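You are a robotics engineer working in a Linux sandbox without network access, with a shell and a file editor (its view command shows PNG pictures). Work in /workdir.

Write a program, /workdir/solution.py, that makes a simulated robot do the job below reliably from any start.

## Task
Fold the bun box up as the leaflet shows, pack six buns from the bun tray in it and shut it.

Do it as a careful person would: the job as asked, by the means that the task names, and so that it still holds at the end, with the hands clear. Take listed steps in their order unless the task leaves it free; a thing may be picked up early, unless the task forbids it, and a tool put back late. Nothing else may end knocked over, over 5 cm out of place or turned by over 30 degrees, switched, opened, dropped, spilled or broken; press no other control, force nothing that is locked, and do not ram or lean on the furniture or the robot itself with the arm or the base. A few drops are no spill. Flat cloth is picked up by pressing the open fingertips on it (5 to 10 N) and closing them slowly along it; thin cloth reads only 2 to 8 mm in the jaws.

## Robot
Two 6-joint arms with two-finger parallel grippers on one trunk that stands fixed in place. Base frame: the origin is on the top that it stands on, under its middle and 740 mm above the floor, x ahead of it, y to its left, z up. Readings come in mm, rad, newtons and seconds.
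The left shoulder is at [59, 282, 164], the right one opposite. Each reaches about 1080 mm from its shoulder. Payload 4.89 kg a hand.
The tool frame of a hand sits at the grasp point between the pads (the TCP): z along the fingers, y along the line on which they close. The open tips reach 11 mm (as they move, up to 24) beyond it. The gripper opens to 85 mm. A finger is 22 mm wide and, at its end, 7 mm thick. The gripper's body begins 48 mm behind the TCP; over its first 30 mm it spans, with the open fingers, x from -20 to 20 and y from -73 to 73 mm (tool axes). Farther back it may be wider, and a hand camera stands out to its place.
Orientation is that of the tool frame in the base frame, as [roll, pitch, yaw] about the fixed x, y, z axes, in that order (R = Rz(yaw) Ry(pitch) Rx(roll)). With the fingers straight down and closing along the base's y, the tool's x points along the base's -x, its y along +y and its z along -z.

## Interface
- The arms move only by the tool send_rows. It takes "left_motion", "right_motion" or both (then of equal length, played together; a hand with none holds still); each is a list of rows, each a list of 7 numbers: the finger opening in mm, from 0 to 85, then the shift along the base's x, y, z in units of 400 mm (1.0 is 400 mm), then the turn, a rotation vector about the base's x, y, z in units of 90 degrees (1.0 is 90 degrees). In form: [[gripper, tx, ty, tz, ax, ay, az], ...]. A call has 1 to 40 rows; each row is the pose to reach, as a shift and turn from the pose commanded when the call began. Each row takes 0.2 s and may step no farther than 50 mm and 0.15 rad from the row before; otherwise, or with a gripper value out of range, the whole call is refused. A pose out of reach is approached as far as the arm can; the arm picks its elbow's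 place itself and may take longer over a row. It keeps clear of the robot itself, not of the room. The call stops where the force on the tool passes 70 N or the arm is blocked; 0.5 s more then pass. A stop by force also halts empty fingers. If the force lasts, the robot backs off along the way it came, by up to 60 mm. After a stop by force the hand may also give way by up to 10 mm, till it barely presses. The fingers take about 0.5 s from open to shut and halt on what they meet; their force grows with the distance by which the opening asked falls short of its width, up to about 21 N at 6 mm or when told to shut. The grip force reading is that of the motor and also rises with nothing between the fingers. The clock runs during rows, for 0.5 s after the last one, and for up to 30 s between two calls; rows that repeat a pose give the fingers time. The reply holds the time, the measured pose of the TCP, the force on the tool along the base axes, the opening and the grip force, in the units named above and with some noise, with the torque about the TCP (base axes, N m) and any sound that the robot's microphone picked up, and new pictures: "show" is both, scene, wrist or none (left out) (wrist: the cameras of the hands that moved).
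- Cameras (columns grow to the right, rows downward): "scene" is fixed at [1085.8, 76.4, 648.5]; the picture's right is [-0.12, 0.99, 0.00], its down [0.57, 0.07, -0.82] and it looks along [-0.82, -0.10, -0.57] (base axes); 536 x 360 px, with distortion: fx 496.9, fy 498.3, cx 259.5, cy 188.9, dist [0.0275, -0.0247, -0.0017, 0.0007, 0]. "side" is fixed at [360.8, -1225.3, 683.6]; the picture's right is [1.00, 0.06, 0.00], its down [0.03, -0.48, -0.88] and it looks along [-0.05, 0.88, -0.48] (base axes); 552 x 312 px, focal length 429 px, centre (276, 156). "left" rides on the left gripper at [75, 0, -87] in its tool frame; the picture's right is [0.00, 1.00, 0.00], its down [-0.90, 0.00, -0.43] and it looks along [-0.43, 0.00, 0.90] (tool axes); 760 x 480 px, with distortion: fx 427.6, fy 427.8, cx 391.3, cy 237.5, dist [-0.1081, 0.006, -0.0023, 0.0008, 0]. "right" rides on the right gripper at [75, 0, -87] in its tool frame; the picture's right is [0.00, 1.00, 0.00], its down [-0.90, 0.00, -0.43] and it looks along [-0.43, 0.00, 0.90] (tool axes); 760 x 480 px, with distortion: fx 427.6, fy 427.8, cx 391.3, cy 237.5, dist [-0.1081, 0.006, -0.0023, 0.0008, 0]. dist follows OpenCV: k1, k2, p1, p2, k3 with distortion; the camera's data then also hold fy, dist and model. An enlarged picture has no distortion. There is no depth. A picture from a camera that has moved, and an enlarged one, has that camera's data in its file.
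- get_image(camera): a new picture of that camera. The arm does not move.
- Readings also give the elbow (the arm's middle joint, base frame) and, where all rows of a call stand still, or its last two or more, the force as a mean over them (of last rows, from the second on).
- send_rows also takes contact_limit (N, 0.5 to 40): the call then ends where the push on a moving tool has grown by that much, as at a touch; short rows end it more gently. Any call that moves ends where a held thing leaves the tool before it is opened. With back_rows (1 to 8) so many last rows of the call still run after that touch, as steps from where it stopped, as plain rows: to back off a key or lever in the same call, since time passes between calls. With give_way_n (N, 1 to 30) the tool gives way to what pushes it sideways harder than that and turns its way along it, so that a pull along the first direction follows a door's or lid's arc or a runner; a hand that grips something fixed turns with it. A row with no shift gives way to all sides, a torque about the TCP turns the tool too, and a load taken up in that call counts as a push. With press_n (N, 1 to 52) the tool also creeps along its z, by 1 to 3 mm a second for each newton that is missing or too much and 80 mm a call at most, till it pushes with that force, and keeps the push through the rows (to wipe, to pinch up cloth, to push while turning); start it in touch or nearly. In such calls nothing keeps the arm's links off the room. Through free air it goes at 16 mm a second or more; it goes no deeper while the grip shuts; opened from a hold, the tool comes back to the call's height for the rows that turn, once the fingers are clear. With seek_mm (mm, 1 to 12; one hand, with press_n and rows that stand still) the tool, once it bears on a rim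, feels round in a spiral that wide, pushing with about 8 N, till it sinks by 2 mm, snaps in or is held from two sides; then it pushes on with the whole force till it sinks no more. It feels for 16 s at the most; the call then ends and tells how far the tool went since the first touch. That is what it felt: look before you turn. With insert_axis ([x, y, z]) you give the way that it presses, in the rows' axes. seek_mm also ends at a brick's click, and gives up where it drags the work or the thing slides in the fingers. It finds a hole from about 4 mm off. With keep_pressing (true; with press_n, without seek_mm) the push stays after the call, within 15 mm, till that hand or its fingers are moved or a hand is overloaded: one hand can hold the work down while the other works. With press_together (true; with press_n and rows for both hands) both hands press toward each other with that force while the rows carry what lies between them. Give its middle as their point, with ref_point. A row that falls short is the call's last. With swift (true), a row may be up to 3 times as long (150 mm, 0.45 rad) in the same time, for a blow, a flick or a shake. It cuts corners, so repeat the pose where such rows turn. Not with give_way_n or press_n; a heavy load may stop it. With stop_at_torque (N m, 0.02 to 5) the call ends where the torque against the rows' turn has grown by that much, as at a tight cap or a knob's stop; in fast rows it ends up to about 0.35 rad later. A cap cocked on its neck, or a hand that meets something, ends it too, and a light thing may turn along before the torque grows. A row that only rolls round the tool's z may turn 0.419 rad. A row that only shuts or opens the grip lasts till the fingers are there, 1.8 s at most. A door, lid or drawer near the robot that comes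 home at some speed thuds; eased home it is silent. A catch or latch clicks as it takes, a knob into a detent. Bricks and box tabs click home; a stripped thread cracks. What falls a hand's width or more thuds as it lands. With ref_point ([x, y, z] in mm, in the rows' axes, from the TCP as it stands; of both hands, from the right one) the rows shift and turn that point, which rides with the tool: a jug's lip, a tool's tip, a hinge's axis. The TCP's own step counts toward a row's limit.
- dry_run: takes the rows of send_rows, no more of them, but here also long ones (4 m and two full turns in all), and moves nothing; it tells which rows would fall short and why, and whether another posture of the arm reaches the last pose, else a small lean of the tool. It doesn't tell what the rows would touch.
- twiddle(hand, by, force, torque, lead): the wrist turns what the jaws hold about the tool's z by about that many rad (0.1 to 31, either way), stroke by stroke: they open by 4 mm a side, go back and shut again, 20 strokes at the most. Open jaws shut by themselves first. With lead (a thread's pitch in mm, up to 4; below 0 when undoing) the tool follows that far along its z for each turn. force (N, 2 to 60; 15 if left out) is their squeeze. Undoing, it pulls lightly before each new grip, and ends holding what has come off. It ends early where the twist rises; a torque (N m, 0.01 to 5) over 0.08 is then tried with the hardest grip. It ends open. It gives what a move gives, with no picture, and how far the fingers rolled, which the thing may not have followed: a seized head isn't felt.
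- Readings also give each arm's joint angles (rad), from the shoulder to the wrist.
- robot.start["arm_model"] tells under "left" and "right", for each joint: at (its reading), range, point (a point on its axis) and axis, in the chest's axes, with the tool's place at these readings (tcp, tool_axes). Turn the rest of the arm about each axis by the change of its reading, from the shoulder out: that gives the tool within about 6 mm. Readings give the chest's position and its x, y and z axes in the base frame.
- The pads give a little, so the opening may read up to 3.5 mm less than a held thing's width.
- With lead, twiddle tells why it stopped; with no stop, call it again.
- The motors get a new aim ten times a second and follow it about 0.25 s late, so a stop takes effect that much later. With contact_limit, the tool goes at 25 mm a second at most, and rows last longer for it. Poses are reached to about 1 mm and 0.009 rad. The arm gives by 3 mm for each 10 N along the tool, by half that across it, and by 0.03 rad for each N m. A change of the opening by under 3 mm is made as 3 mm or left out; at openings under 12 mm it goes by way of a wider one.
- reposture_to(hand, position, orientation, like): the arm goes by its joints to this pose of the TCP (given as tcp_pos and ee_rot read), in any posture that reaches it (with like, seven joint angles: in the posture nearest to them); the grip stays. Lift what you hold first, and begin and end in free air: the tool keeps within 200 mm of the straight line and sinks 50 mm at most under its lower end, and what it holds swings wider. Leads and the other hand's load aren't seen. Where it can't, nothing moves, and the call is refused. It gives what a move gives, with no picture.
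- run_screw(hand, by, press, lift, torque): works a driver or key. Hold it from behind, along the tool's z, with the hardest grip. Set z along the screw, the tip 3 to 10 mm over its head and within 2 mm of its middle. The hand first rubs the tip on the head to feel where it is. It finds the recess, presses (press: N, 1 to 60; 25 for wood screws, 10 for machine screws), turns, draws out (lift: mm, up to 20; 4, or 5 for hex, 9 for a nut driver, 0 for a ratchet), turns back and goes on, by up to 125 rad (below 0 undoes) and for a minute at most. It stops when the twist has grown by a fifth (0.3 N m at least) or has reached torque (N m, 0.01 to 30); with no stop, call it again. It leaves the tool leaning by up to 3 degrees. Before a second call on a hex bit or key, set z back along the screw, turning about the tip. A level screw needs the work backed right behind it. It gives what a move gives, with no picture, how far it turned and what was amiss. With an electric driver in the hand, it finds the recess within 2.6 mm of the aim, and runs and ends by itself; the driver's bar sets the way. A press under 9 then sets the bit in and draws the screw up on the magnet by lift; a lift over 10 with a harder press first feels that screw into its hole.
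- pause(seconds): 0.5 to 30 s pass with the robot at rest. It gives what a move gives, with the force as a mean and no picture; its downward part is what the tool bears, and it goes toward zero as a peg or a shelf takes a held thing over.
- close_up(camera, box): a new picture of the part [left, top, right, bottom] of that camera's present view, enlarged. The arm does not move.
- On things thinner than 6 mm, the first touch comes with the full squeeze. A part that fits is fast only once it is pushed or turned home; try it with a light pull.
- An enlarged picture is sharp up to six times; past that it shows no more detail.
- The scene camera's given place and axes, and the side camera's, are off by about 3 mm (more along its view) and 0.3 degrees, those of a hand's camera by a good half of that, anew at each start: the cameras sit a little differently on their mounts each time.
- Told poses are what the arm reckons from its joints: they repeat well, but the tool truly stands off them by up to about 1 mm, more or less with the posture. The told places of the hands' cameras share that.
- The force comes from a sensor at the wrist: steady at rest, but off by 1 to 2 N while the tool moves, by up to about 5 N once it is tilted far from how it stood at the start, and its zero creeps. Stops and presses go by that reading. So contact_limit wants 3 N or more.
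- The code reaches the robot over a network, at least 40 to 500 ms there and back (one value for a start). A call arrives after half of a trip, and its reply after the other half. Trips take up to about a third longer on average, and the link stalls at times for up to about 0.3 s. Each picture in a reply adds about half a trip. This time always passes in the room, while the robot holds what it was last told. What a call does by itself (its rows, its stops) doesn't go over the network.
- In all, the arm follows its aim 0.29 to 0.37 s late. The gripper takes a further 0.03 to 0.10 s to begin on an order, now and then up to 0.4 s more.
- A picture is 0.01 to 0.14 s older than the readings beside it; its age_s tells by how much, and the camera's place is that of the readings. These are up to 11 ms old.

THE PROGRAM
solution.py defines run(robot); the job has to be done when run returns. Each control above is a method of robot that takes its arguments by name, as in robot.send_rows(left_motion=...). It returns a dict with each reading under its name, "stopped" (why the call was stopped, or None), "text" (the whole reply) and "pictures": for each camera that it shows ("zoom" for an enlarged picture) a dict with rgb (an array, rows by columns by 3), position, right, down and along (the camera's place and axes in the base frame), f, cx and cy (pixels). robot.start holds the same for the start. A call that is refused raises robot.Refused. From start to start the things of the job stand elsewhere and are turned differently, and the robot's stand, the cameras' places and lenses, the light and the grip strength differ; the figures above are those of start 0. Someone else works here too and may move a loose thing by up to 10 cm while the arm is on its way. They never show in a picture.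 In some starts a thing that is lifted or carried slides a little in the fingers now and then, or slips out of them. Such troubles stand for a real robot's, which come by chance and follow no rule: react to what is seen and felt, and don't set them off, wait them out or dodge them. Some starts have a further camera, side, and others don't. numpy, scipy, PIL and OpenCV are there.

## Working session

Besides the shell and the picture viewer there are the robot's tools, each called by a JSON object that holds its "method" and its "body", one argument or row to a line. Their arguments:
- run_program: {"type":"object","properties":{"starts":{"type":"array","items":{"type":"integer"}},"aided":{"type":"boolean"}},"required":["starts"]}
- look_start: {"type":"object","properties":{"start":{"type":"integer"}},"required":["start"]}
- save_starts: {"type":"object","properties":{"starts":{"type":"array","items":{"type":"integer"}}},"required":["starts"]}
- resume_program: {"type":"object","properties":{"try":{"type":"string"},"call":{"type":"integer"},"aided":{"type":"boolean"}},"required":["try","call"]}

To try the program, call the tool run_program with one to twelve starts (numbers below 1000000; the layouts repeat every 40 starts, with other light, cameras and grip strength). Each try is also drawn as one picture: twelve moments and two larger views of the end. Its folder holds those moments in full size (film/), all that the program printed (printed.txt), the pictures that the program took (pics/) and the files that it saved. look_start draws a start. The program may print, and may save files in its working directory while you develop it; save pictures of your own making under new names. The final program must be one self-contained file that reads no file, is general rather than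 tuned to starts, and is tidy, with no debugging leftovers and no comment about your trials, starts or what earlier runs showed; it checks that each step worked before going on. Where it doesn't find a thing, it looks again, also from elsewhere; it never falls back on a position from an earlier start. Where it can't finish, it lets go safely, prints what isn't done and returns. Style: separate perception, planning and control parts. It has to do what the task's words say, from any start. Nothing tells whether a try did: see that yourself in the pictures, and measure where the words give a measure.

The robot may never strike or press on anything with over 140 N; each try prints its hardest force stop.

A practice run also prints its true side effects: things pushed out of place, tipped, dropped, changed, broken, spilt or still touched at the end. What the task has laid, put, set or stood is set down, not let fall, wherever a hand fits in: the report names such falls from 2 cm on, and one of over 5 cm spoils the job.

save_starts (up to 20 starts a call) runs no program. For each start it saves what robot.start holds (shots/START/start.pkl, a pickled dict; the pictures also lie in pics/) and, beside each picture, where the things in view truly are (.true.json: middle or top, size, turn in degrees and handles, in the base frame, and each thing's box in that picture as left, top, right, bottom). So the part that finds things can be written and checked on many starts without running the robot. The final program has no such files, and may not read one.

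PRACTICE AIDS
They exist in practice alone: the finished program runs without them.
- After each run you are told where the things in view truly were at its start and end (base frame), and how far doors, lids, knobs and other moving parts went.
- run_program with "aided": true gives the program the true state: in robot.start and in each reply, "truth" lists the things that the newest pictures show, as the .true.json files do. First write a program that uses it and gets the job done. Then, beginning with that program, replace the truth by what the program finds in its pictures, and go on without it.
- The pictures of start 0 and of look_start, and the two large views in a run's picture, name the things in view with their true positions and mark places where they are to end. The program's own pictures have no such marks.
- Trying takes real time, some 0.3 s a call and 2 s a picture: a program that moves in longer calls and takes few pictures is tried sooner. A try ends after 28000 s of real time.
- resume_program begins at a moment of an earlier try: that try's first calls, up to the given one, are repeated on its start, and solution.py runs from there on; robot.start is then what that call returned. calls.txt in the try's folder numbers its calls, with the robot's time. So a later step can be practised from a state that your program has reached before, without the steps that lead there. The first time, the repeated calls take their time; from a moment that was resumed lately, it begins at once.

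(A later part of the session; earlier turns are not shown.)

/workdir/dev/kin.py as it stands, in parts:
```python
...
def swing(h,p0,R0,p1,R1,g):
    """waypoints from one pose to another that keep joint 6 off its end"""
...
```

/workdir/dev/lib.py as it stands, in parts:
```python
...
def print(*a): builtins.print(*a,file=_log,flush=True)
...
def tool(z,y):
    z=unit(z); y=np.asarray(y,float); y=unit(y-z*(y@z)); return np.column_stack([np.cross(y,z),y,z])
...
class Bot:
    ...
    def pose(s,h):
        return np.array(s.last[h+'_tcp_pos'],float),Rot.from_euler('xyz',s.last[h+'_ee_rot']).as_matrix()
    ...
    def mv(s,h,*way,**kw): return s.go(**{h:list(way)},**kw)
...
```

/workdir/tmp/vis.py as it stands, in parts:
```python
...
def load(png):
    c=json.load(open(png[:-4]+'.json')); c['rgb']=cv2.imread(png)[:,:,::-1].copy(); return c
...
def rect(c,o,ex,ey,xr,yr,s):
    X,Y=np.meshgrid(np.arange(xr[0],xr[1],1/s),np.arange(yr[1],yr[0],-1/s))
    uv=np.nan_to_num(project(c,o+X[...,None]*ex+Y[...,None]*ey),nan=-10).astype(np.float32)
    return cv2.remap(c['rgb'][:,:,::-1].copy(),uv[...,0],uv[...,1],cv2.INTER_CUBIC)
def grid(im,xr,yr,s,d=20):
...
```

{"method": "run_program", "body": {
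  "starts": [6,46,86,126]
}}

```text
start 6: the program ran to its end; ended at 102 s after 471 calls; force stops 0; side effects: none; picture: runs/041_start6/film.png
truly, at the start (base frame, mm): bun box middle [335.0, -95.0, 2.0], turned 91.0 degrees; bun middle [320.0, 281.0, 18.0], turned -164.0 degrees; bun box inside top [334.0, -95.0, 3.0], turned 91.0 degrees; bun middle [261.0, 168.0, 18.0], turned 129.0 degrees; bun middle [148.0, 226.0, 18.0], turned -72.0 degrees; bun middle [234.0, 254.0, 18.0], turned 62.0 degrees; bun middle [347.0, 195.0, 18.0], turned -97.0 degrees; bun middle [176.0, 140.0, 18.0], turned -5.0 degrees; bun box right front ear middle [433.0, 32.0, 2.0], turned to -0.0 degrees (shut 90.0, open 0.0); bun box wall top middle [464.0, -92.0, 2.0], turned to -0.0 degrees (shut 90.0, open 0.0); bun box inner wall middle [492.0, -92.0, 2.0], turned to -0.0 degrees (shut 90.0, open 0.0); bun box front wall middle [435.0, -93.0, 2.0], turned to -0.0 degrees (shut 90.0, open 0.0); bun box right side middle [333.0, 29.0, 2.0], turned to 0.0 degrees (shut 90.0, open 0.0); bun box left front ear middle [438.0, -217.0, 2.0], turned to -0.0 degrees (shut 90.0, open 0.0); bun box right back ear middle [233.0, 27.0, 2.0], turned to 0.0 degrees (shut 90.0, open 0.0); bun box back wall middle [236.0, -97.0, 2.0], turned to -0.0 degrees (shut 90.0, open 0.0)
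truly, at the end (base frame, mm): bun box middle [335.0, -95.0, 2.0], turned 91.0 degrees; bun middle [320.0, 281.0, 18.0], turned -164.0 degrees; bun box inside top [334.0, -95.0, 3.0], turned 91.0 degrees; bun middle [261.0, 168.0, 18.0], turned 129.0 degrees; bun middle [148.0, 226.0, 18.0], turned -72.0 degrees; bun middle [234.0, 254.0, 18.0], turned 62.0 degrees; bun middle [347.0, 195.0, 18.0], turned -97.0 degrees; bun middle [176.0, 140.0, 18.0], turned -5.0 degrees; bun box left front ear middle [438.0, -217.0, 2.0], turned to -0.0 degrees (shut 90.0, open 0.0); bun box left side middle [338.0, -220.0, 2.0], turned to 0.0 degrees (shut 90.0, open 0.0); bun box left back ear middle [239.0, -222.0, 2.0], turned to 0.0 degrees (shut 90.0, open 0.0); bun tray middle [248.0, 211.0, 6.0], turned -72.0 degrees; bun box inner wall middle [492.0, -92.0, 2.0], turned to -0.0 degrees (shut 90.0, open 0.0); bun box wall top middle [464.0, -92.0, 2.0], turned to -0.0 degrees (shut 90.0, open 0.0)
truly, parts that move: bun box right front ear turns from 90 (shut) to 0 (open) degrees: -0 at the start, -0 to -0 on the way, -0 at the end; bun box wall top turns from 90 (shut) to 0 (open) degrees: -0 at the start, -0 to -0 on the way, -0 at the end; bun box inner wall turns from 90 (shut) to 0 (open) degrees: -0 at the start, -0 to -0 on the way, -0 at the end; bun box front wall turns from 90 (shut) to 0 (open) degrees: -0 at the start, -0 to -0 on the way, -0 at the end; bun box right side turns from 90 (shut) to 0 (open) degrees: 0 at the start, 0 to 0 on the way, 0 at the end; bun box left front ear turns from 90 (shut) to 0 (open) degrees: -0 at the start, -0 to -0 on the way, -0 at the end; bun box right back ear turns from 90 (shut) to 0 (open) degrees: 0 at the start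, 0 to 0 on the way, 0 at the end; bun box back wall turns from 90 (shut) to 0 (open) degrees: -0 at the start, -0 to -0 on the way, -0 at the end

start 46: the program ran to its end; ended at 141 s after 479 calls; force stops 0; side effects: none; picture: runs/041_start46/film.png
truly, at the start (base frame, mm): bun box middle [335.0, -95.0, 2.0], turned 91.0 degrees; bun middle [320.0, 281.0, 18.0], turned -164.0 degrees; bun box inside top [334.0, -95.0, 3.0], turned 91.0 degrees; bun middle [261.0, 168.0, 18.0], turned 129.0 degrees; bun middle [148.0, 226.0, 18.0], turned -72.0 degrees; bun middle [234.0, 254.0, 18.0], turned 62.0 degrees; bun middle [347.0, 195.0, 18.0], turned -97.0 degrees; bun middle [176.0, 140.0, 18.0], turned -5.0 degrees; bun box right front ear middle [433.0, 32.0, 2.0], turned to -0.0 degrees (shut 90.0, open 0.0); bun box wall top middle [464.0, -92.0, 2.0], turned to -0.0 degrees (shut 90.0, open 0.0); bun box inner wall middle [492.0, -92.0, 2.0], turned to -0.0 degrees (shut 90.0, open 0.0); bun box front wall middle [435.0, -93.0, 2.0], turned to -0.0 degrees (shut 90.0, open 0.0); bun box right side middle [333.0, 29.0, 2.0], turned to 0.0 degrees (shut 90.0, open 0.0); bun box right back ear middle [233.0, 27.0, 2.0], turned to 0.0 degrees (shut 90.0, open 0.0); bun box left front ear middle [438.0, -217.0, 2.0], turned to -0.0 degrees (shut 90.0, open 0.0); bun box back wall middle [236.0, -97.0, 2.0], turned to -0.0 degrees (shut 90.0, open 0.0)
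truly, at the end (base frame, mm): bun box middle [335.0, -95.0, 2.0], turned 91.0 degrees; bun middle [320.0, 281.0, 18.0], turned -164.0 degrees; bun box inside top [334.0, -95.0, 3.0], turned 91.0 degrees; bun middle [261.0, 168.0, 18.0], turned 129.0 degrees; bun middle [148.0, 226.0, 18.0], turned -72.0 degrees; bun middle [234.0, 254.0, 18.0], turned 62.0 degrees; bun middle [347.0, 195.0, 18.0], turned -97.0 degrees; bun middle [176.0, 140.0, 18.0], turned -5.0 degrees; bun box left front ear middle [438.0, -217.0, 2.0], turned to -0.0 degrees (shut 90.0, open 0.0); bun box left side middle [338.0, -220.0, 2.0], turned to 0.0 degrees (shut 90.0, open 0.0); bun box left back ear middle [239.0, -222.0, 2.0], turned to 0.0 degrees (shut 90.0, open 0.0); bun tray middle [248.0, 211.0, 6.0], turned -72.0 degrees; bun box inner wall middle [492.0, -92.0, 2.0], turned to -0.0 degrees (shut 90.0, open 0.0); bun box wall top middle [464.0, -92.0, 2.0], turned to -0.0 degrees (shut 90.0, open 0.0)
truly, parts that move: bun box right front ear turns from 90 (shut) to 0 (open) degrees: -0 at the start, -0 to -0 on the way, -0 at the end; bun box wall top turns from 90 (shut) to 0 (open) degrees: -0 at the start, -0 to -0 on the way, -0 at the end; bun box inner wall turns from 90 (shut) to 0 (open) degrees: -0 at the start, -0 to -0 on the way, -0 at the end; bun box front wall turns from 90 (shut) to 0 (open) degrees: -0 at the start, -0 to -0 on the way, -0 at the end; bun box right side turns from 90 (shut) to 0 (open) degrees: 0 at the start, 0 to 0 on the way, 0 at the end; bun box right back ear turns from 90 (shut) to 0 (open) degrees: 0 at the start, 0 to 0 on the way, 0 at the end; bun box left front ear turns from 90 (shut) to 0 (open) degrees: -0 at the start, -0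 to -0 on the way, -0 at the end; bun box back wall turns from 90 (shut) to 0 (open) degrees: -0 at the start, -0 to -0 on the way, -0 at the end

start 86: the program ran to its end; ended at 161 s after 471 calls; force stops 0; side effects: none; picture: runs/041_start86/film.png
truly, at the start (base frame, mm): bun box middle [335.0, -95.0, 2.0], turned 91.0 degrees; bun middle [320.0, 281.0, 18.0], turned -164.0 degrees; bun box inside top [334.0, -95.0, 3.0], turned 91.0 degrees; bun middle [261.0, 168.0, 18.0], turned 129.0 degrees; bun middle [148.0, 226.0, 18.0], turned -72.0 degrees; bun middle [234.0, 254.0, 18.0], turned 62.0 degrees; bun middle [347.0, 195.0, 18.0], turned -97.0 degrees; bun middle [176.0, 140.0, 18.0], turned -5.0 degrees; bun box right front ear middle [433.0, 32.0, 2.0], turned to -0.0 degrees (shut 90.0, open 0.0); bun box wall top middle [464.0, -92.0, 2.0], turned to -0.0 degrees (shut 90.0, open 0.0); bun box inner wall middle [492.0, -92.0, 2.0], turned to -0.0 degrees (shut 90.0, open 0.0); bun box front wall middle [435.0, -93.0, 2.0], turned to -0.0 degrees (shut 90.0, open 0.0); bun box right side middle [333.0, 29.0, 2.0], turned to 0.0 degrees (shut 90.0, open 0.0); bun box left front ear middle [438.0, -217.0, 2.0], turned to -0.0 degrees (shut 90.0, open 0.0); bun box right back ear middle [233.0, 27.0, 2.0], turned to 0.0 degrees (shut 90.0, open 0.0); bun box left side middle [338.0, -220.0, 2.0], turned to 0.0 degrees (shut 90.0, open 0.0)
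truly, at the end (base frame, mm): bun box middle [335.0, -95.0, 2.0], turned 91.0 degrees; bun middle [320.0, 281.0, 18.0], turned -164.0 degrees; bun box inside top [334.0, -95.0, 3.0], turned 91.0 degrees; bun middle [286.0, 185.0, 18.0], turned 125.0 degrees; bun middle [148.0, 226.0, 18.0], turned -72.0 degrees; bun middle [234.0, 254.0, 18.0], turned 62.0 degrees; bun middle [347.0, 195.0, 18.0], turned -97.0 degrees; bun middle [176.0, 140.0, 18.0], turned -5.0 degrees; bun box left front ear middle [438.0, -217.0, 2.0], turned to -0.0 degrees (shut 90.0, open 0.0); bun box left side middle [338.0, -220.0, 2.0], turned to 0.0 degrees (shut 90.0, open 0.0); bun box left back ear middle [239.0, -222.0, 2.0], turned to 0.0 degrees (shut 90.0, open 0.0); bun tray middle [248.0, 211.0, 6.0], turned -72.0 degrees; bun box inner wall middle [492.0, -92.0, 2.0], turned to -0.0 degrees (shut 90.0, open 0.0); bun box wall top middle [464.0, -92.0, 2.0], turned to -0.0 degrees (shut 90.0, open 0.0)
truly, parts that move: bun box right front ear turns from 90 (shut) to 0 (open) degrees: -0 at the start, -0 to -0 on the way, -0 at the end; bun box wall top turns from 90 (shut) to 0 (open) degrees: -0 at the start, -0 to -0 on the way, -0 at the end; bun box inner wall turns from 90 (shut) to 0 (open) degrees: -0 at the start, -0 to -0 on the way, -0 at the end; bun box front wall turns from 90 (shut) to 0 (open) degrees: -0 at the start, -0 to -0 on the way, -0 at the end; bun box right side turns from 90 (shut) to 0 (open) degrees: 0 at the start, 0 to 0 on the way, 0 at the end; bun box left front ear turns from 90 (shut) to 0 (open) degrees: -0 at the start, -0 to -0 on the way, -0 at the end; bun box right back ear turns from 90 (shut) to 0 (open) degrees: 0 at the start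, 0 to 0 on the way, 0 at the end; bun box left side turns from 90 (shut) to 0 (open) degrees: 0 at the start, 0 to 0 on the way, 0 at the end

start 126: the program ran to its end; ended at 278 s after 479 calls; force stops 0; side effects: none; picture: runs/041_start126/film.png
truly, at the start (base frame, mm): bun box middle [335.0, -95.0, 2.0], turned 91.0 degrees; bun middle [320.0, 281.0, 18.0], turned -164.0 degrees; bun box inside top [334.0, -95.0, 3.0], turned 91.0 degrees; bun middle [261.0, 168.0, 18.0], turned 129.0 degrees; bun middle [148.0, 226.0, 18.0], turned -72.0 degrees; bun middle [234.0, 254.0, 18.0], turned 62.0 degrees; bun middle [347.0, 195.0, 18.0], turned -97.0 degrees; bun middle [176.0, 140.0, 18.0], turned -5.0 degrees; bun box inner wall middle [492.0, -92.0, 2.0], turned to -0.0 degrees (shut 90.0, open 0.0); bun box wall top middle [464.0, -92.0, 2.0], turned to -0.0 degrees (shut 90.0, open 0.0); bun box right front ear middle [433.0, 32.0, 2.0], turned to -0.0 degrees (shut 90.0, open 0.0); bun box front wall middle [435.0, -93.0, 2.0], turned to -0.0 degrees (shut 90.0, open 0.0); bun box left front ear middle [438.0, -217.0, 2.0], turned to -0.0 degrees (shut 90.0, open 0.0); bun box right side middle [333.0, 29.0, 2.0], turned to 0.0 degrees (shut 90.0, open 0.0); bun box left side middle [338.0, -220.0, 2.0], turned to 0.0 degrees (shut 90.0, open 0.0); bun box right back ear middle [233.0, 27.0, 2.0], turned to 0.0 degrees (shut 90.0, open 0.0)
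truly, at the end (base frame, mm): bun box middle [335.0, -95.0, 2.0], turned 91.0 degrees; bun middle [320.0, 281.0, 18.0], turned -164.0 degrees; bun box inside top [334.0, -95.0, 3.0], turned 91.0 degrees; bun middle [261.0, 168.0, 18.0], turned 129.0 degrees; bun middle [148.0, 226.0, 18.0], turned -72.0 degrees; bun middle [234.0, 254.0, 18.0], turned 62.0 degrees; bun middle [347.0, 195.0, 18.0], turned -97.0 degrees; bun middle [176.0, 140.0, 18.0], turned -5.0 degrees; bun box left front ear middle [438.0, -217.0, 2.0], turned to -0.0 degrees (shut 90.0, open 0.0); bun box left side middle [338.0, -220.0, 2.0], turned to 0.0 degrees (shut 90.0, open 0.0); bun tray middle [248.0, 211.0, 6.0], turned -72.0 degrees; bun box left back ear middle [239.0, -222.0, 2.0], turned to 0.0 degrees (shut 90.0, open 0.0); bun box inner wall middle [492.0, -92.0, 2.0], turned to -0.0 degrees (shut 90.0, open 0.0); bun box wall top middle [464.0, -92.0, 2.0], turned to -0.0 degrees (shut 90.0, open 0.0)
truly, parts that move: bun box inner wall turns from 90 (shut) to 0 (open) degrees: -0 at the start, -0 to -0 on the way, -0 at the end; bun box wall top turns from 90 (shut) to 0 (open) degrees: -0 at the start, -0 to -0 on the way, -0 at the end; bun box right front ear turns from 90 (shut) to 0 (open) degrees: -0 at the start, -0 to -0 on the way, -0 at the end; bun box front wall turns from 90 (shut) to 0 (open) degrees: -0 at the start, -0 to -0 on the way, -0 at the end; bun box left front ear turns from 90 (shut) to 0 (open) degrees: -0 at the start, -0 to -0 on the way, -0 at the end; bun box right side turns from 90 (shut) to 0 (open) degrees: 0 at the start, 0 to 0 on the way, 0 at the end; bun box left side turns from 90 (shut) to 0 (open) degrees: 0 at the start, 0 to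 0 on the way, 0 at the end; bun box right back ear turns from 90 (shut) to 0 (open) degrees: 0 at the start, 0 to 0 on the way, 0 at the end
```

```bash
cd /workdir; for d in $(ls -d runs/* | tail -4); do echo $d; tail -1 $d/log.txt; done; head -30 $(./last)/log.txt | cut -c1-400
```

```text
runs/041_start126
wall 1798104546.8504853 1798104980.0892074
runs/041_start46
wall 1798104546.8935628 1798104931.3532114
runs/041_start6
wall 1798104548.360234 1798104874.5563736
runs/041_start86
wall 1798104548.8701475 1798104935.176633
[3|3]  l p[519.9 479.8 219.9] err [-0.1 -0.2 -0.1] 0.2deg F[0.2, 0.4, -0.2] O[-0.3, -1.0, 0.4] gap 0.0/32.1  
[3|3]  r p[ 519.4 -480.2  219.4] err [-0.6 -0.2 -0.6] 0.2deg F[-0.3, -1.0, 0.4] O[0.2, 0.4, -0.2] gap 0.0/31.9  
[8|8]  l p[ 335.  -167.3   95.2] err [0.6 0.6 0.5] 0.3deg F[-0.1, 0.1, -0.3] O[-0.1, -0.5, 0.3] gap 0.0/32.2  
right hand would fall short: row 2, 3, 4, 5, 6, 7, 8, 9, 10, 11, 28, 29, 30, 31, 32, 33, 34, 35, 36, 37, 38, 39 (row 2: joint 6 at its end (1 is at the shoulder); short by 82.0 mm and 0.995 rad; no clear posture reaches the last pose from here; it does with the tool turned by [0.262, -0.052, 0.0] rad about the base axes)
right hand would fall short: row 23, 24, 25, 26, 27, 28, 29, 30, 31, 32, 33, 34, 35, 36, 37, 38, 39 (row 23: the arm would meet the other arm; short by 10.0 mm and 0.0 rad; no clear posture reaches the last pose from here; it does with the tool turned by [-0.175, 0.489, -0.017] rad about the base axes)
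[20|49]  l p[519.6 479.5 219.4] err [-0.4 -0.5 -0.6] 0.2deg F[-0.9, 0.3, -0.8] O[-0.1, -0.5, 0.6] gap 0.0/32.3  
[24|53]  r p[188.8  78.8  97.8] err [ 0.1 -0.1  0.5] 0.3deg F[-0.1, -0.6, 0.4] O[-1.1, 0.4, -0.7] gap 0.0/32.2  
left hand would fall short: row 2, 3, 4, 5, 6, 7, 8, 9, 10, 11, 12, 13, 14, 15, 16, 17, 18, 19, 20, 21, 22, 23, 24, 25, 26, 27, 28, 29, 30, 31, 32, 33, 34, 35, 36, 37, 38, 39 (row 2: the arm would meet the robot's body; short by 145.0 mm and 0.262 rad; no clear posture reaches the last pose from here; it does with the tool turned by [-0.244, 0.035, 0.07] rad about the base axes)
left hand would fall short: row 2, 3, 4, 5, 6, 7, 8, 9, 10, 11, 12, 13, 14, 15, 16, 17, 18, 19, 20, 21, 22, 23, 24, 25, 26, 27, 28, 29, 30, 31, 32, 33, 34, 35, 36, 37, 38, 39 (row 2: the arm would meet the robot's body; short by 256.0 mm and 0.122 rad; no clear posture reaches the last pose from here; it does with the tool turned by [-0.14, -0.227, 0.017] rad about the base axes)
[36|95]  r p[ 520.4 -479.9  220.1] err [0.4 0.1 0.1] 0.4deg F[-0.6, 0.0, -0.2] O[-1.2, 0.4, -0.9] gap 0.0/31.9  
[40|99]  l p[275.2  29.3  80.4] err [ 0.5 -0.1  0.1] 0.2deg F[-0.8, 0.4, -0.4] O[-0.4, -0.2, 0.2] gap 0.0/32.3  
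[51|125]  l p[519.9 480.7 220.2] err [-0.1  0.7  0.2] 0.3deg F[-0.6, 0.3, -0.1] O[-0.3, -0.1, 0.4] gap 0.0/32.2  
[55|128]  r p[180.4  66.   96.4] err [-0.9 -0.3  0.1] 0.5deg F[0.0, -0.4, -0.3] O[-0.4, 0.5, -0.2] gap 0.0/31.5  
[66|160]  r p[ 521.3 -480.1  219.6] err [ 1.3 -0.1 -0.4] 0.7deg F[0.1, -0.2, 0.5] O[-0.6, 0.3, -0.2] gap 0.0/32.0  
[69|163]  l p[350.9   9.1  96.6] err [-0.2 -0.5 -0.3] 0.5deg F[-0.5, 1.0, -0.1] O[-0.5, -0.3, 0.0] gap 0.0/31.5  
[80|191]  l p[519.9 479.  220.5] err [-0.1 -1.   0.5] 0.5deg F[-0.4, -0.1, 0.0] O[0.0, -0.1, 0.3] gap 0.0/32.5  
[85|194]  r p[305.  127.9  82.8] err [-0.8  0.8  0.6] 0.1deg F[0.2, -1.0, -0.3] O[-0.4, -0.3, -0.1] gap 0.0/32.4  
[96|227]  r p[ 520.1 -480.5  219.4] err [ 0.1 -0.5 -0.6] 0.4deg F[0.1, 0.0, 0.4] O[-0.5, 0.1, 0.1] gap 0.0/32.0  
[102|232]  l p[372.5 -19.1  77.6] err [-0.2  0.9 -0.2] 0.0deg F[-0.3, 0.9, -0.3] O[0.5, 0.3, 0.4] gap 0.0/32.3  
[114|255]  l p[520.5 481.1 219.6] err [ 0.5  1.1 -0.4] 0.2deg F[-1.0, 1.1, -0.7] O[0.1, 0.1, 0.0] gap 0.0/32.6  
[118|259]  r p[196.2  13.5  94.6] err [-0.2  0.4  0.6] 0.6deg F[-1.1, -1.0, -0.1] O[-1.3, 1.3, -0.3] gap 0.0/31.9  
[130|298]  r p[ 521.  -480.4  219.4] err [ 1.  -0.4 -0.6] 0.2deg F[-0.4, -0.4, 0.2] O[-1.1, 1.2, -0.2] gap 0.0/32.0  
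[134|302]  l p[ 213.7 -165.1   77.8] err [-0.5 -0.7  1. ] 0.3deg F[-1.0, 0.7, 0.0] O[-0.4, -0.5, 0.4] gap 0.0/32.7  
[146|351]  l p[520.8 480.8 219.5] err [ 0.8  0.8 -0.5] 0.2deg F[-1.1, -0.1, -0.4] O[-0.3, -0.4, 0.6] gap 0.0/32.6  
[150|355]  r p[355.8  86.8  95.9] err [-0.8  0.8  0. ] 0.3deg F[0.4, -0.5, -0.5] O[-1.0, 0.4, 0.1] gap 0.0/32.3  
[161|386]  r p[ 520.  -480.7  220.4] err [ 0.  -0.7  0.4] 0.6deg F[-0.1, -0.5, 0.2] O[-0.8, 1.1, -0.2] gap 0.0/32.2  
wall 1798104548.8701475 1798104935.176633
```

```bash
cd /workdir; cat > tmp/fit3.py <<'E'
import numpy as np,pickle,collections
from scipy.optimize import least_squares
S=pickle.load(open('tmp/S.pkl','rb'))
UP=np.array([0,0,1.])
def nrm(v): return v/np.linalg.norm(v,axis=-1,keepdims=True)
def frames(sg,p,R):
    B=np.stack([60+0*sg,420*sg,164+0*sg],-1); z=R[...,2]; W=p-242*z; d=W-B
    rho=np.maximum(np.hypot(d[:,0],d[:,1]),134); psi=np.arctan2(d[:,1],d[:,0])+sg*np.arcsin(133.3/rho)
    e=np.stack([np.cos(psi),np.sin(psi),0*psi],-1); n=np.stack([np.sin(psi),-np.cos(psi),0*psi],-1)*sg[:,None]  # toward inner side
    a5=nrm(np.cross(z,n))*-sg[:,None]; w=d-100*a5
    a,b=(w*e).sum(-1),w[:,2]
    el=np.arccos(np.clip((a*a+b*b-425**2-392.2**2)/(2*425*392.2),-1,1)); j2=np.arctan2(a,b)-np.arctan2(392.2*np.sin(el),425+392.2*np.cos(el))
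    u=e*np.sin(j2)[:,None]+UP*np.cos(j2)[:,None]; f=e*np.sin(j2+el)[:,None]+UP*np.cos(j2+el)[:,None]
    return B,n,u,f,a5,W,z,p,R
P0=dict(rb=62,rs=60,s1=158,ru=50,re=55,e1=147,rf=38,rw1=40,w1a=-13,w1b=127,rw2=40,w2a=-20,w2b=100,rw3=40,w3a=-20,rg=38,gz=85,kz=65,ky=45,kr=20,ko=10,fy=15,fz=22,fr=12,cx=75,cz=100,cy=10,cr=25,mr=25,mfr=45,mfh=10,pz=12,pr=10)
names='base shoulder upper elbow fore w1 w2 w3 grip knuck linkL linkR padL padR cam'.split()
def caps(Fr,g,P):
    B,n,u,f,a5,W,z,p,R=Fr; E=B+425*u; W1=E+392.2*f; x,y=R[...,0],R[...,1]; o=(g/85)[:,None]; g=g[:,None]
    ky=P['ky']+P['ko']*o
    C=[(B-UP*150,B+UP*20,P['rb']),(B+38*n,B+P['s1']*n,P['rs']),(B+138*n,B+138*n+400*u,P['ru']),(E+27*n,E+P['e1']*n,P['re']),(E+7*n,W1+7*n,P['rf']),
       (W1+P['w1a']*n,W1+P['w1b']*n,P['rw1']),(W1+133.3*n+P['w2a']*a5,W1+133.3*n+P['w2b']*a5,P['rw2']),(W+P['w3a']*z,W+80*z,P['rw3']),(W+100*z,p-P['gz']*z,P['rg']),
       (p-P['kz']*z-ky*y,p-P['kz']*z+ky*y,P['kr'])]
    C+=[(p-P['kz']*z+s*ky*y,p-(P['fz']+13*o)*z+s*(P['fy']+g/2)*y,P['fr']) for s in(1,-1)]
    C+=[(p-(15+13*o)*z+s*g/2*y,p+(P['pz']-13*o)*z+s*g/2*y,P['pr']) for s in(1,-1)]
    c=p+P['cx']*x-P['cz']*z; C+=[(c-P['cy']*y,c+P['cy']*y,P['cr'])]
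    return np.stack([c[0] for c in C],1),np.stack([c[1] for c in C],1),np.array([c[2] for c in C])
def seg(a0,a1,b0,b1):
    u,v,w=a1-a0,b1-b0,a0-b0
    a,b,c,d,e=(u*u).sum(-1)+1e-9,(u*v).sum(-1),(v*v).sum(-1)+1e-9,(u*w).sum(-1),(v*w).sum(-1)
    s=np.clip((b*e-c*d)/(a*c-b*b+1e-6),0,1); t=np.clip((b*s+e)/c,0,1); s=np.clip((b*t-d)/a,0,1)
    return np.linalg.norm(w+s[...,None]*u-t[...,None]*v,axis=-1)
def build(rows):
    sg=np.array([1. if r[0]=='left' else -1 for r in rows])
    return frames(sg,np.array([r[1] for r in rows]),np.array([r[2] for r in rows])),frames(-sg,np.array([r[3] for r in rows]),np.array([r[4] for r in rows])),np.array([r[5] for r in rows],float)
def gaps(D,P):
    Ff,Fm,g=D; a0,a1,ra=caps(Fm,g,P); b0,b1,rb=caps(Ff,0*g,P); N=len(g)
    m0=np.array([[0,0,0],[0,0,0.]]); m1=np.array([[0,0,900],[0,0,P['mfh']]])
    b0=np.concatenate([b0,np.tile(m0,(N,1,1)),a0[:,:2]],1); b1=np.concatenate([b1,np.tile(m1,(N,1,1)),a1[:,:2]],1); rb=np.r_[rb,P['mr'],P['mfr'],ra[:2]]
    G=seg(a0[:,:,None],a1[:,:,None],b0[:,None],b1[:,None])-ra[:,None]-rb[None]
    G[:,:5,-2:]=999; G[:,:2,:]=np.maximum(G[:,:2,:],50)
    return G
bad=[];ok=[];kind=[]
for s in S:
    fh,pf,Rf,m,w,k,why=s[:7]
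    if k and 'meet' in why:
        d=w[k-1][0]-w[k][0]; d/=np.linalg.norm(d)
        bad.append((fh,pf,Rf,w[k][0]+d*min(max(s[7]-1,0),10),w[k][1],w[k][2])); kind.append(why)
    for j in range(1,(k or len(w))-1,6): ok.append((fh,pf,Rf,*w[j]))
DB,DO=build(bad),build(ok); print(len(bad),len(ok))
G=gaps(DO,P0).min((1,2)); DO=build([o for o,g in zip(ok,G) if g<35])
keys=list(P0); x0=np.array([P0[k] for k in keys],float)
def res(x):
    P=dict(zip(keys,x)); return np.r_[gaps(DB,P).min((1,2)),np.minimum(gaps(DO,P).min((1,2)),0)*.5,(x-x0)*.1]
r=least_squares(res,x0,loss='soft_l1',f_scale=3,max_nfev=25,diff_step=1e-3)
P=dict(zip(keys,r.x)); print({k:round(v) for k,v in P.items()})
G=gaps(DB,P); g=G.reshape(len(G),-1); out=collections.defaultdict(list); n2=names+['mast','foot','ownbase','ownsh']
for row,kd in zip(g,kind):
    i=row.argmin(); out['-'.join(sorted([names[i//len(n2)],n2[i%len(n2)]]))+(' B' if 'body' in kd else '')].append(round(row.min()))
for k,v in sorted(out.items(),key=lambda kv:-len(kv[1])): print('  ',k,len(v),np.percentile(v,[0,10,50,90,100]).round())
print(np.percentile(g.min(1),[1,5,25,50,75,95,99]),np.percentile(gaps(DO,P).min((1,2)),[0,.1,1,5]))
E
time python3 tmp/fit3.py
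```

```text
889 5019
{'rb': 74, 'rs': 81, 's1': 138, 'ru': 47, 're': 55, 'e1': 147, 'rf': 38, 'rw1': 65, 'w1a': 0, 'w1b': 96, 'rw2': 39, 'w2a': -28, 'w2b': 101, 'rw3': 39, 'w3a': -33, 'rg': 3, 'gz': 80, 'kz': 45, 'ky': 61, 'kr': 0, 'ko': -12, 'fy': 14, 'fz': 20, 'fr': 2, 'cx': 96, 'cz': 76, 'cy': 22, 'cr': -6, 'mr': -3, 'mfr': 44, 'mfh': 61, 'pz': 76, 'pr': 2}
   w2-w3 282 [-6. -2.  0.  3. 63.]
   w3-w3 166 [-14.  -7.   0.   6.  53.]
   w2-w2 159 [-8. -2.  0.  2.  4.]
   cam-w3 42 [-22.  -8.   0.   6.  19.]
   ownbase-w1 B 37 [-3. -2.  0.  2.  9.]
   linkR-w3 24 [-22.  -6.   0.  10.  20.]
   linkL-w3 24 [-22.  -7.   2.  10.  15.]
   cam-ownsh B 12 [-17. -11.  -3.   3.   6.]
   linkL-padL 11 [-5. -4.  2. 12. 13.]
   w1-w3 10 [-5. -4. -0. 16. 23.]
   foot-linkL B 9 [-9. -7. -1. 12. 18.]
   linkR-padL 9 [-3. -2.  4. 14. 25.]
   w1-w2 8 [-7. -6.  0. 15. 42.]
   foot-linkR B 8 [-10. -10.  -2.  17.  20.]
   foot-padL B 7 [-10.  -5.   4.  20.  33.]
   linkL-linkR 6 [-4. -4. -1.  0.  1.]
   knuck-linkR 6 [-2. -2. -1.  1.  2.]
   grip-linkR 5 [-2. -2. -1.  2.  3.]
   knuck-linkL 5 [-2. -2. -2.  0.  2.]
   mast-w3 B 4 [-16. -15.   2.  24.  26.]
   foot-padR B 4 [-13. -12.  -6.   9.  13.]
   linkR-ownsh B 4 [0. 0. 2. 4. 5.]
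   ownsh-w2 B 3 [-1. -1.  0.  2.  3.]
   grip-linkL 3 [-3. -3. -2.  3.  4.]
   mast-w2 B 3 [-17. -16. -13.  12.  18.]
   knuck-padL 3 [10. 12. 19. 21. 21.]
   padL-padL 3 [-4. -4. -3. 15. 19.]
   padL-padR 2 [-2. -2. -2. -2. -2.]
   cam-w2 2 [ 6.  7. 10. 14. 15.]
   grip-knuck 2 [-2. -2. -1. -0.  0.]
   knuck-padR 2 [4. 4. 6. 7. 7.]
   linkL-ownsh B 2 [2. 3. 5. 7. 8.]
   cam-mast B 2 [10. 10. 10. 10. 10.]
   cam-foot B 2 [ 2.  3.  8. 14. 15.]
   grip-padR 2 [ 1.  3. 11. 19. 21.]
   linkR-linkR 2 [-4. -4. -4. -3. -3.]
   linkL-padR 2 [-2. -2. -2. -2. -2.]
   cam-padL 1 [5. 5. 5. 5. 5.]
   knuck-knuck 1 [1. 1. 1. 1. 1.]
   cam-shoulder 1 [21. 21. 21. 21. 21.]
   shoulder-w3 1 [5. 5. 5. 5. 5.]
   upper-w3 1 [0. 0. 0. 0. 0.]
   cam-linkL 1 [9. 9. 9. 9. 9.]
   cam-linkR 1 [19. 19. 19. 19. 19.]
   linkL-mast B 1 [10. 10. 10. 10. 10.]
   w1-w3 B 1 [4. 4. 4. 4. 4.]
   linkL-linkL 1 [-2. -2. -2. -2. -2.]
   mast-w2 1 [10. 10. 10. 10. 10.]
   linkR-padL B 1 [1. 1. 1. 1. 1.]
[-1.25626317e+01 -6.97572133e+00 -1.72713162e+00  1.22456279e-02
  1.90524440e+00  1.19297152e+01  2.64140441e+01] [-33.56786793 -17.60732038  -6.05376675  -0.51353691]
real	1m42.366s
user	1m27.296s
sys	0m17.155s
```

```bash
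cd /workdir; sed -n '1,/^DB,DO=/p' tmp/fit3.py | sed 's/range(1,(k or len(w))-1,6)/range((k or len(w))-1,0,-2)/' > tmp/fit4.py; cat >> tmp/fit4.py <<'E'
P=dict(P0)
for k in P:
    if k in('rb','rs','ru','re','rf','rw1','rw2','rw3','rg','kr','fr','cr','mr','mfr','pr'): P[k]=0
P.update(cz=87,cy=0)
G=gaps(DO,P); n2=names+['mast','foot','ownb','ownsh']
np.set_printoptions(linewidth=200)
print('       ',' '.join(f'{n[:5]:>5}' for n in n2))
for i,n in enumerate(names):
    print(f'{n:8}',' '.join(f'{np.sort(G[:,i,j])[3]:5.0f}' for j in range(len(n2))))
E
python3 tmp/fit4.py
```

```text
889 14325
         base shoul upper elbow  fore    w1    w2    w3  grip knuck linkL linkR  padL  padR   cam  mast  foot  ownb ownsh
base       840   700   676   674   477   389   327   303   297   253   276   253   298   298   245   424   424   999   999
shoulder   682   542   537   558   338   259   210   160   141    98   118    98   158   158    89   266   308   999   999
upper      568   475   321   325   276   185   150   144   156   118   138   118   176   176   108   108   325   999   999
elbow      557   464   301   305   270   182   161   147   216   269   272   271   320   320   253    98   409   999   999
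fore       395   322   268   323   210   125    92    88   121   117   144   117   174   174   115   146   294   999   999
w1         319   228   185   273   116   111    86    85    94   106   115   106   167   167    98    34   232   137   151
w2         249   193   114   228   107    88    76    76    85   107   112   107   167   167    88    24   229   181   135
w3         222   165   109   216   120    85    75    66    61    37    40    41    95    95    26    32   182   208   166
grip       204   151   138   299   134    90    81    63    32     8    10    13    35    35     7    57   131   181   142
knuck      196   133   134   358   114    91    64    33     9     2     2     2     7     7    14    25    92   139   101
linkL      185   149   147   358   134    92    64    36     9     1     6     2    10    10    15    34    66   149    92
linkR      192   157   152   376   114    96    71    34     9     2     3     3    10    10    12    26    82   142   103
padL       170   160   163   409   158   146    99    52    23     4     6     4     5     5    21    45    56   155   100
padR       180   168   173   409   146   123    99    51    22     5    10     5     5     5    18    40    63   147   117
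cam        221   155   149   356   100    86    63    23     6     6    12     6    17    17    17    28    99   129    96
```

```bash
cd /workdir
cat > dev/e25.py <<'E'
def run(robot):
    import pickle
    b=Bot(robot); c=robot.start['pictures']['scene']; h='left'
    o,dn,al,rt=[np.array(c[k]) for k in('position','down','along','right')]
    p=o+al*640+dn*60; D=[]
    b.mv('right',([450,-500,250],))
    for y,g in((rt,85),(rt,40),(rt,0),(al,0),(-al,0)):
        R=tool(dn,y); b.mv(h,*swing(h,*b.cmd[h],p,R,g),(None,),(None,),(None,))
        r=robot.close_up(camera='scene',box=[160,10,360,290]); D.append((b.pose(h),g,r['pictures']['zoom']))
    pickle.dump(D,open('hand.pkl','wb'))
E
./mk dev/lib.py dev/kin.py dev/ops.py dev/ops2.py dev/e25.py
```

```text
(no output)
```

{"method": "run_program", "body": {
  "starts": [0]
}}

```text
start 0: the program ran to its end; ended at 24 s after 12 calls; force stops 0; side effects: none; picture: runs/042_start0/film.png
truly, at the start (base frame, mm): bun box middle [188.0, -233.0, 2.0], turned 13.0 degrees; bun middle [361.0, 187.0, 18.0], turned -74.0 degrees; bun box inside top [188.0, -231.0, 3.0], turned 13.0 degrees; bun middle [502.0, 44.0, 18.0], turned 85.0 degrees; bun middle [416.0, 16.0, 18.0], turned 18.0 degrees; bun middle [474.0, 130.0, 18.0], turned -141.0 degrees; bun middle [446.0, 215.0, 18.0], turned -7.0 degrees; bun middle [388.0, 102.0, 18.0], turned 152.0 degrees; bun tray middle [431.0, 116.0, 6.0], turned 18.0 degrees; bun box right front ear middle [332.0, -303.0, 2.0], turned to -0.0 degrees (shut 90.0, open 0.0); bun box right side middle [310.0, -205.0, 2.0], turned to 0.0 degrees (shut 90.0, open 0.0); bun box right back ear middle [288.0, -109.0, 2.0], turned to 0.0 degrees (shut 90.0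, open 0.0)
truly, at the end (base frame, mm): bun box middle [188.0, -233.0, 2.0], turned 13.0 degrees; bun middle [361.0, 187.0, 18.0], turned -74.0 degrees; bun box inside top [188.0, -231.0, 3.0], turned 13.0 degrees; bun middle [502.0, 44.0, 18.0], turned 85.0 degrees; bun middle [416.0, 16.0, 18.0], turned 18.0 degrees; bun middle [474.0, 130.0, 18.0], turned -141.0 degrees; bun middle [446.0, 215.0, 18.0], turned -7.0 degrees; bun middle [388.0, 102.0, 18.0], turned 152.0 degrees; bun tray middle [431.0, 116.0, 6.0], turned 18.0 degrees; bun box right front ear middle [332.0, -303.0, 2.0], turned to -0.0 degrees (shut 90.0, open 0.0); bun box inner wall middle [223.0, -386.0, 2.0], turned to -0.0 degrees (shut 90.0, open 0.0); bun box wall top middle [217.0, -358.0, 2.0], turned to -0.0 degrees (shut 90.0, open 0.0); bun box front wall middle [210.0, -330.0, 2.0], turned to -0.0 degrees (shut 90.0, open 0.0); bun box right back ear middle [288.0, -109.0, 2.0], turned to 0.0 degrees (shut 90.0, open 0.0); bun box right side middle [310.0, -205.0, 2.0], turned to 0.0 degrees (shut 90.0, open 0.0); bun box right lid wing middle [256.0, -15.0, 2.0], turned to 0.0 degrees (shut 90.0, open 0.0)
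truly, parts that move: bun box right front ear turns from 90 (shut) to 0 (open) degrees: -0 at the start, -0 to -0 on the way, -0 at the end; bun box right side turns from 90 (shut) to 0 (open) degrees: 0 at the start, 0 to 0 on the way, 0 at the end; bun box right back ear turns from 90 (shut) to 0 (open) degrees: 0 at the start, 0 to 0 on the way, 0 at the end; bun box inner wall turns from 90 (shut) to 0 (open) degrees: -0 at the start, -0 to -0 on the way, -0 at the end; bun box wall top turns from 90 (shut) to 0 (open) degrees: -0 at the start, -0 to -0 on the way, -0 at the end; bun box front wall turns from 90 (shut) to 0 (open) degrees: -0 at the start, -0 to -0 on the way, -0 at the end; bun box right lid wing turns from 90 (shut) to 0 (open) degrees: 0 at the start, 0 to 0 on the way, 0 at the end
```

```bash
cd /workdir; cat $(./last)/log.txt | cut -c1-200; cat > tmp/hand.py <<'E'
import pickle,sys,numpy as np,cv2,glob;sys.path.insert(0,'tmp');import vis
D=pickle.load(open(sorted(glob.glob('runs/*/hand.pkl'))[-1],'rb'));T=[]
for i,((p,R),g,c) in enumerate(D):
    ex=R[:,1] if i<3 else R[:,0]
    xr=(-100,130) if i>2 else (-90,90);yr=(-40,290)
    im=vis.rect(c,p,ex,-R[:,2],xr,yr,2.2); im=np.uint8(255*(im/255.)**.5)
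    for v in range(-40,290,20): cv2.line(im,(0,int((290-v)*2.2)),(2000,int((290-v)*2.2)),(0,200,0),1) if v%40==0 else 0
    for v in range(-80,130,40): cv2.line(im,(int((v-xr[0])*2.2),0),(int((v-xr[0])*2.2),2000),(0,200,0),1)
    T.append(vis.grid(im,xr,yr,2.2,40))
print(c['rgb'].shape)
cv2.imwrite('tmp/m.png',np.hstack(T[:4]))
E
python3 tmp/hand.py
```

```text
[2|2]  r p[ 449.3 -499.8  249.8] err [-0.7  0.2 -0.2] 0.3deg F[0.0, 0.3, 0.2] O[-0.3, 0.0, -0.3] gap 85.3/0.0  
[5|3]  l p[597.2  16.8 234.6] err [-0.3 -0.1 -0.1] 0.1deg F[-0.8, 0.8, -1.3] O[0.0, 0.3, 0.1] gap 85.3/0.0  
[8|5]  l p[597.2  16.8 234.6] err [-0.3 -0.1 -0.1] 0.1deg F[-0.5, 1.1, -1.2] O[-0.1, 0.3, 0.0] gap 40.0/0.1  
[11|8]  l p[597.2  16.8 234.6] err [-0.3 -0.1 -0.1] 0.1deg F[-0.6, 1.0, -1.2] O[0.0, 0.6, 0.1] gap 0.0/16.5  
[15|11]  l p[597.2  16.8 234.6] err [-0.3 -0.1 -0.1] 0.2deg F[-1.8, 0.8, -0.1] O[-0.2, 0.6, 0.2] gap 0.0/16.3  
[23|18]  l p[597.1  17.5 235. ] err [-0.4  0.6  0.3] 0.3deg F[-0.9, 0.0, -0.8] O[0.1, 0.5, 0.0] gap 0.0/15.9  
(357, 536, 3)
```

View /workdir/tmp/m.png

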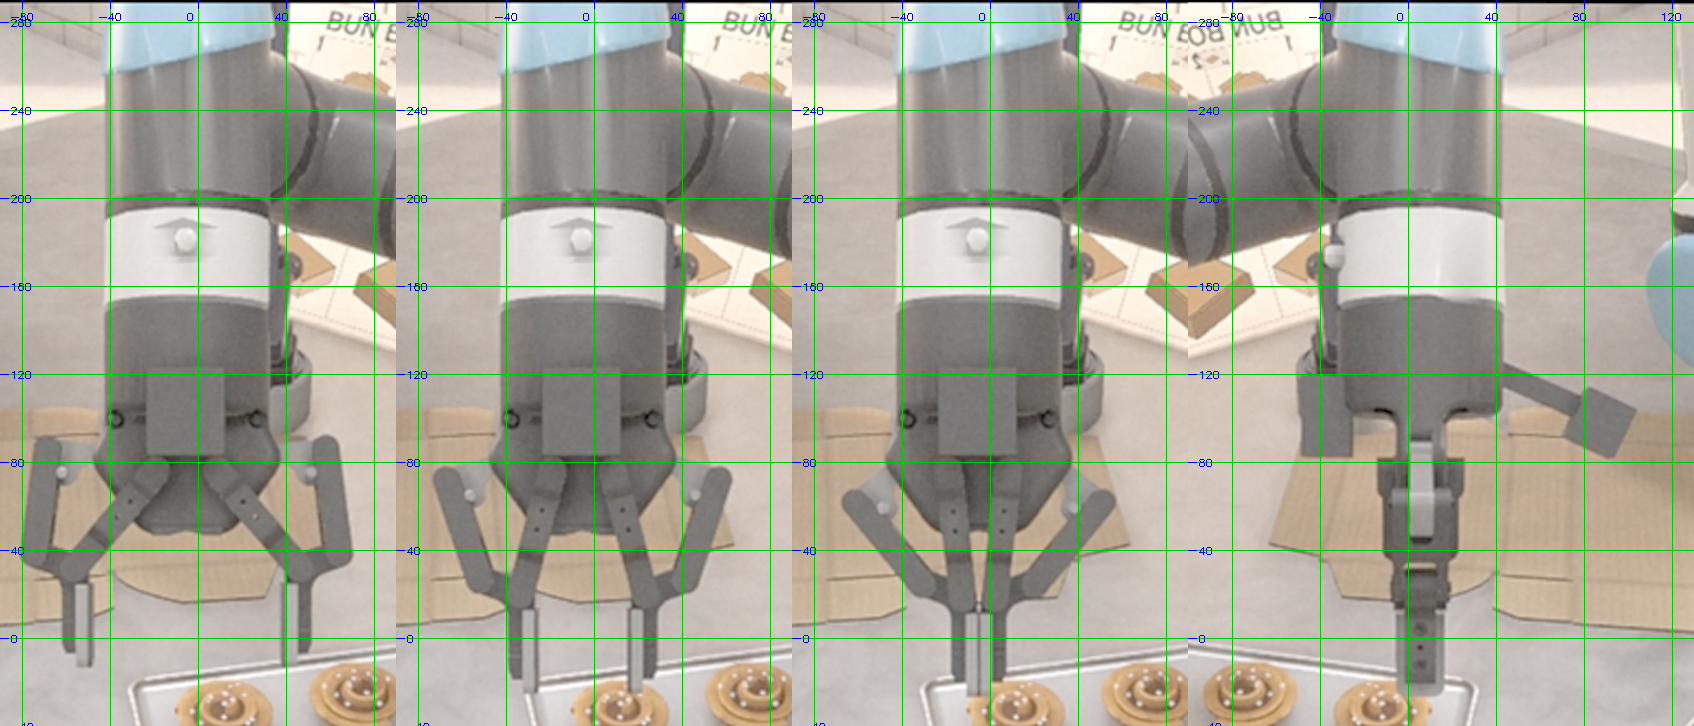

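```bash
cd /workdir
python3 tmp/mont.py tmp/m.png 3 1 shots/25/pics/000_scene.png shots/25/pics/000_side.png shots/25/pics/000_left.png shots/37/pics/000_scene.png shots/37/pics/000_side.png shots/37/pics/000_left.png shots/16/pics/000_scene.png shots/16/pics/000_side.png shots/16/pics/000_left.png; cat tmp/mont.py
```

```text
import sys, cv2, numpy as np
def mont(files, out, cols=3, scale=1.0, labels=None):
    ims=[]
    for i,f in enumerate(files):
        im=cv2.imread(f) if isinstance(f,str) else f.copy()
        if scale!=1: im=cv2.resize(im,None,fx=scale,fy=scale,interpolation=cv2.INTER_AREA if scale<1 else cv2.INTER_CUBIC)
        cv2.putText(im,str(labels[i] if labels else i),(4,16),0,0.55,(0,255,255),2)
        ims.append(im)
    H=max(i.shape[0] for i in ims);W=max(i.shape[1] for i in ims)
    rows=(len(ims)+cols-1)//cols
    M=np.zeros((rows*H,cols*W,3),np.uint8)
    for k,im in enumerate(ims):
        M[k//cols*H:k//cols*H+im.shape[0],k%cols*W:k%cols*W+im.shape[1]]=im
    cv2.imwrite(out,M)
if __name__=='__main__':
    fs=sys.argv[4:]
    mont(fs,sys.argv[1],int(sys.argv[2]),float(sys.argv[3]),[f.split('/')[-1][:-4] for f in fs])
```

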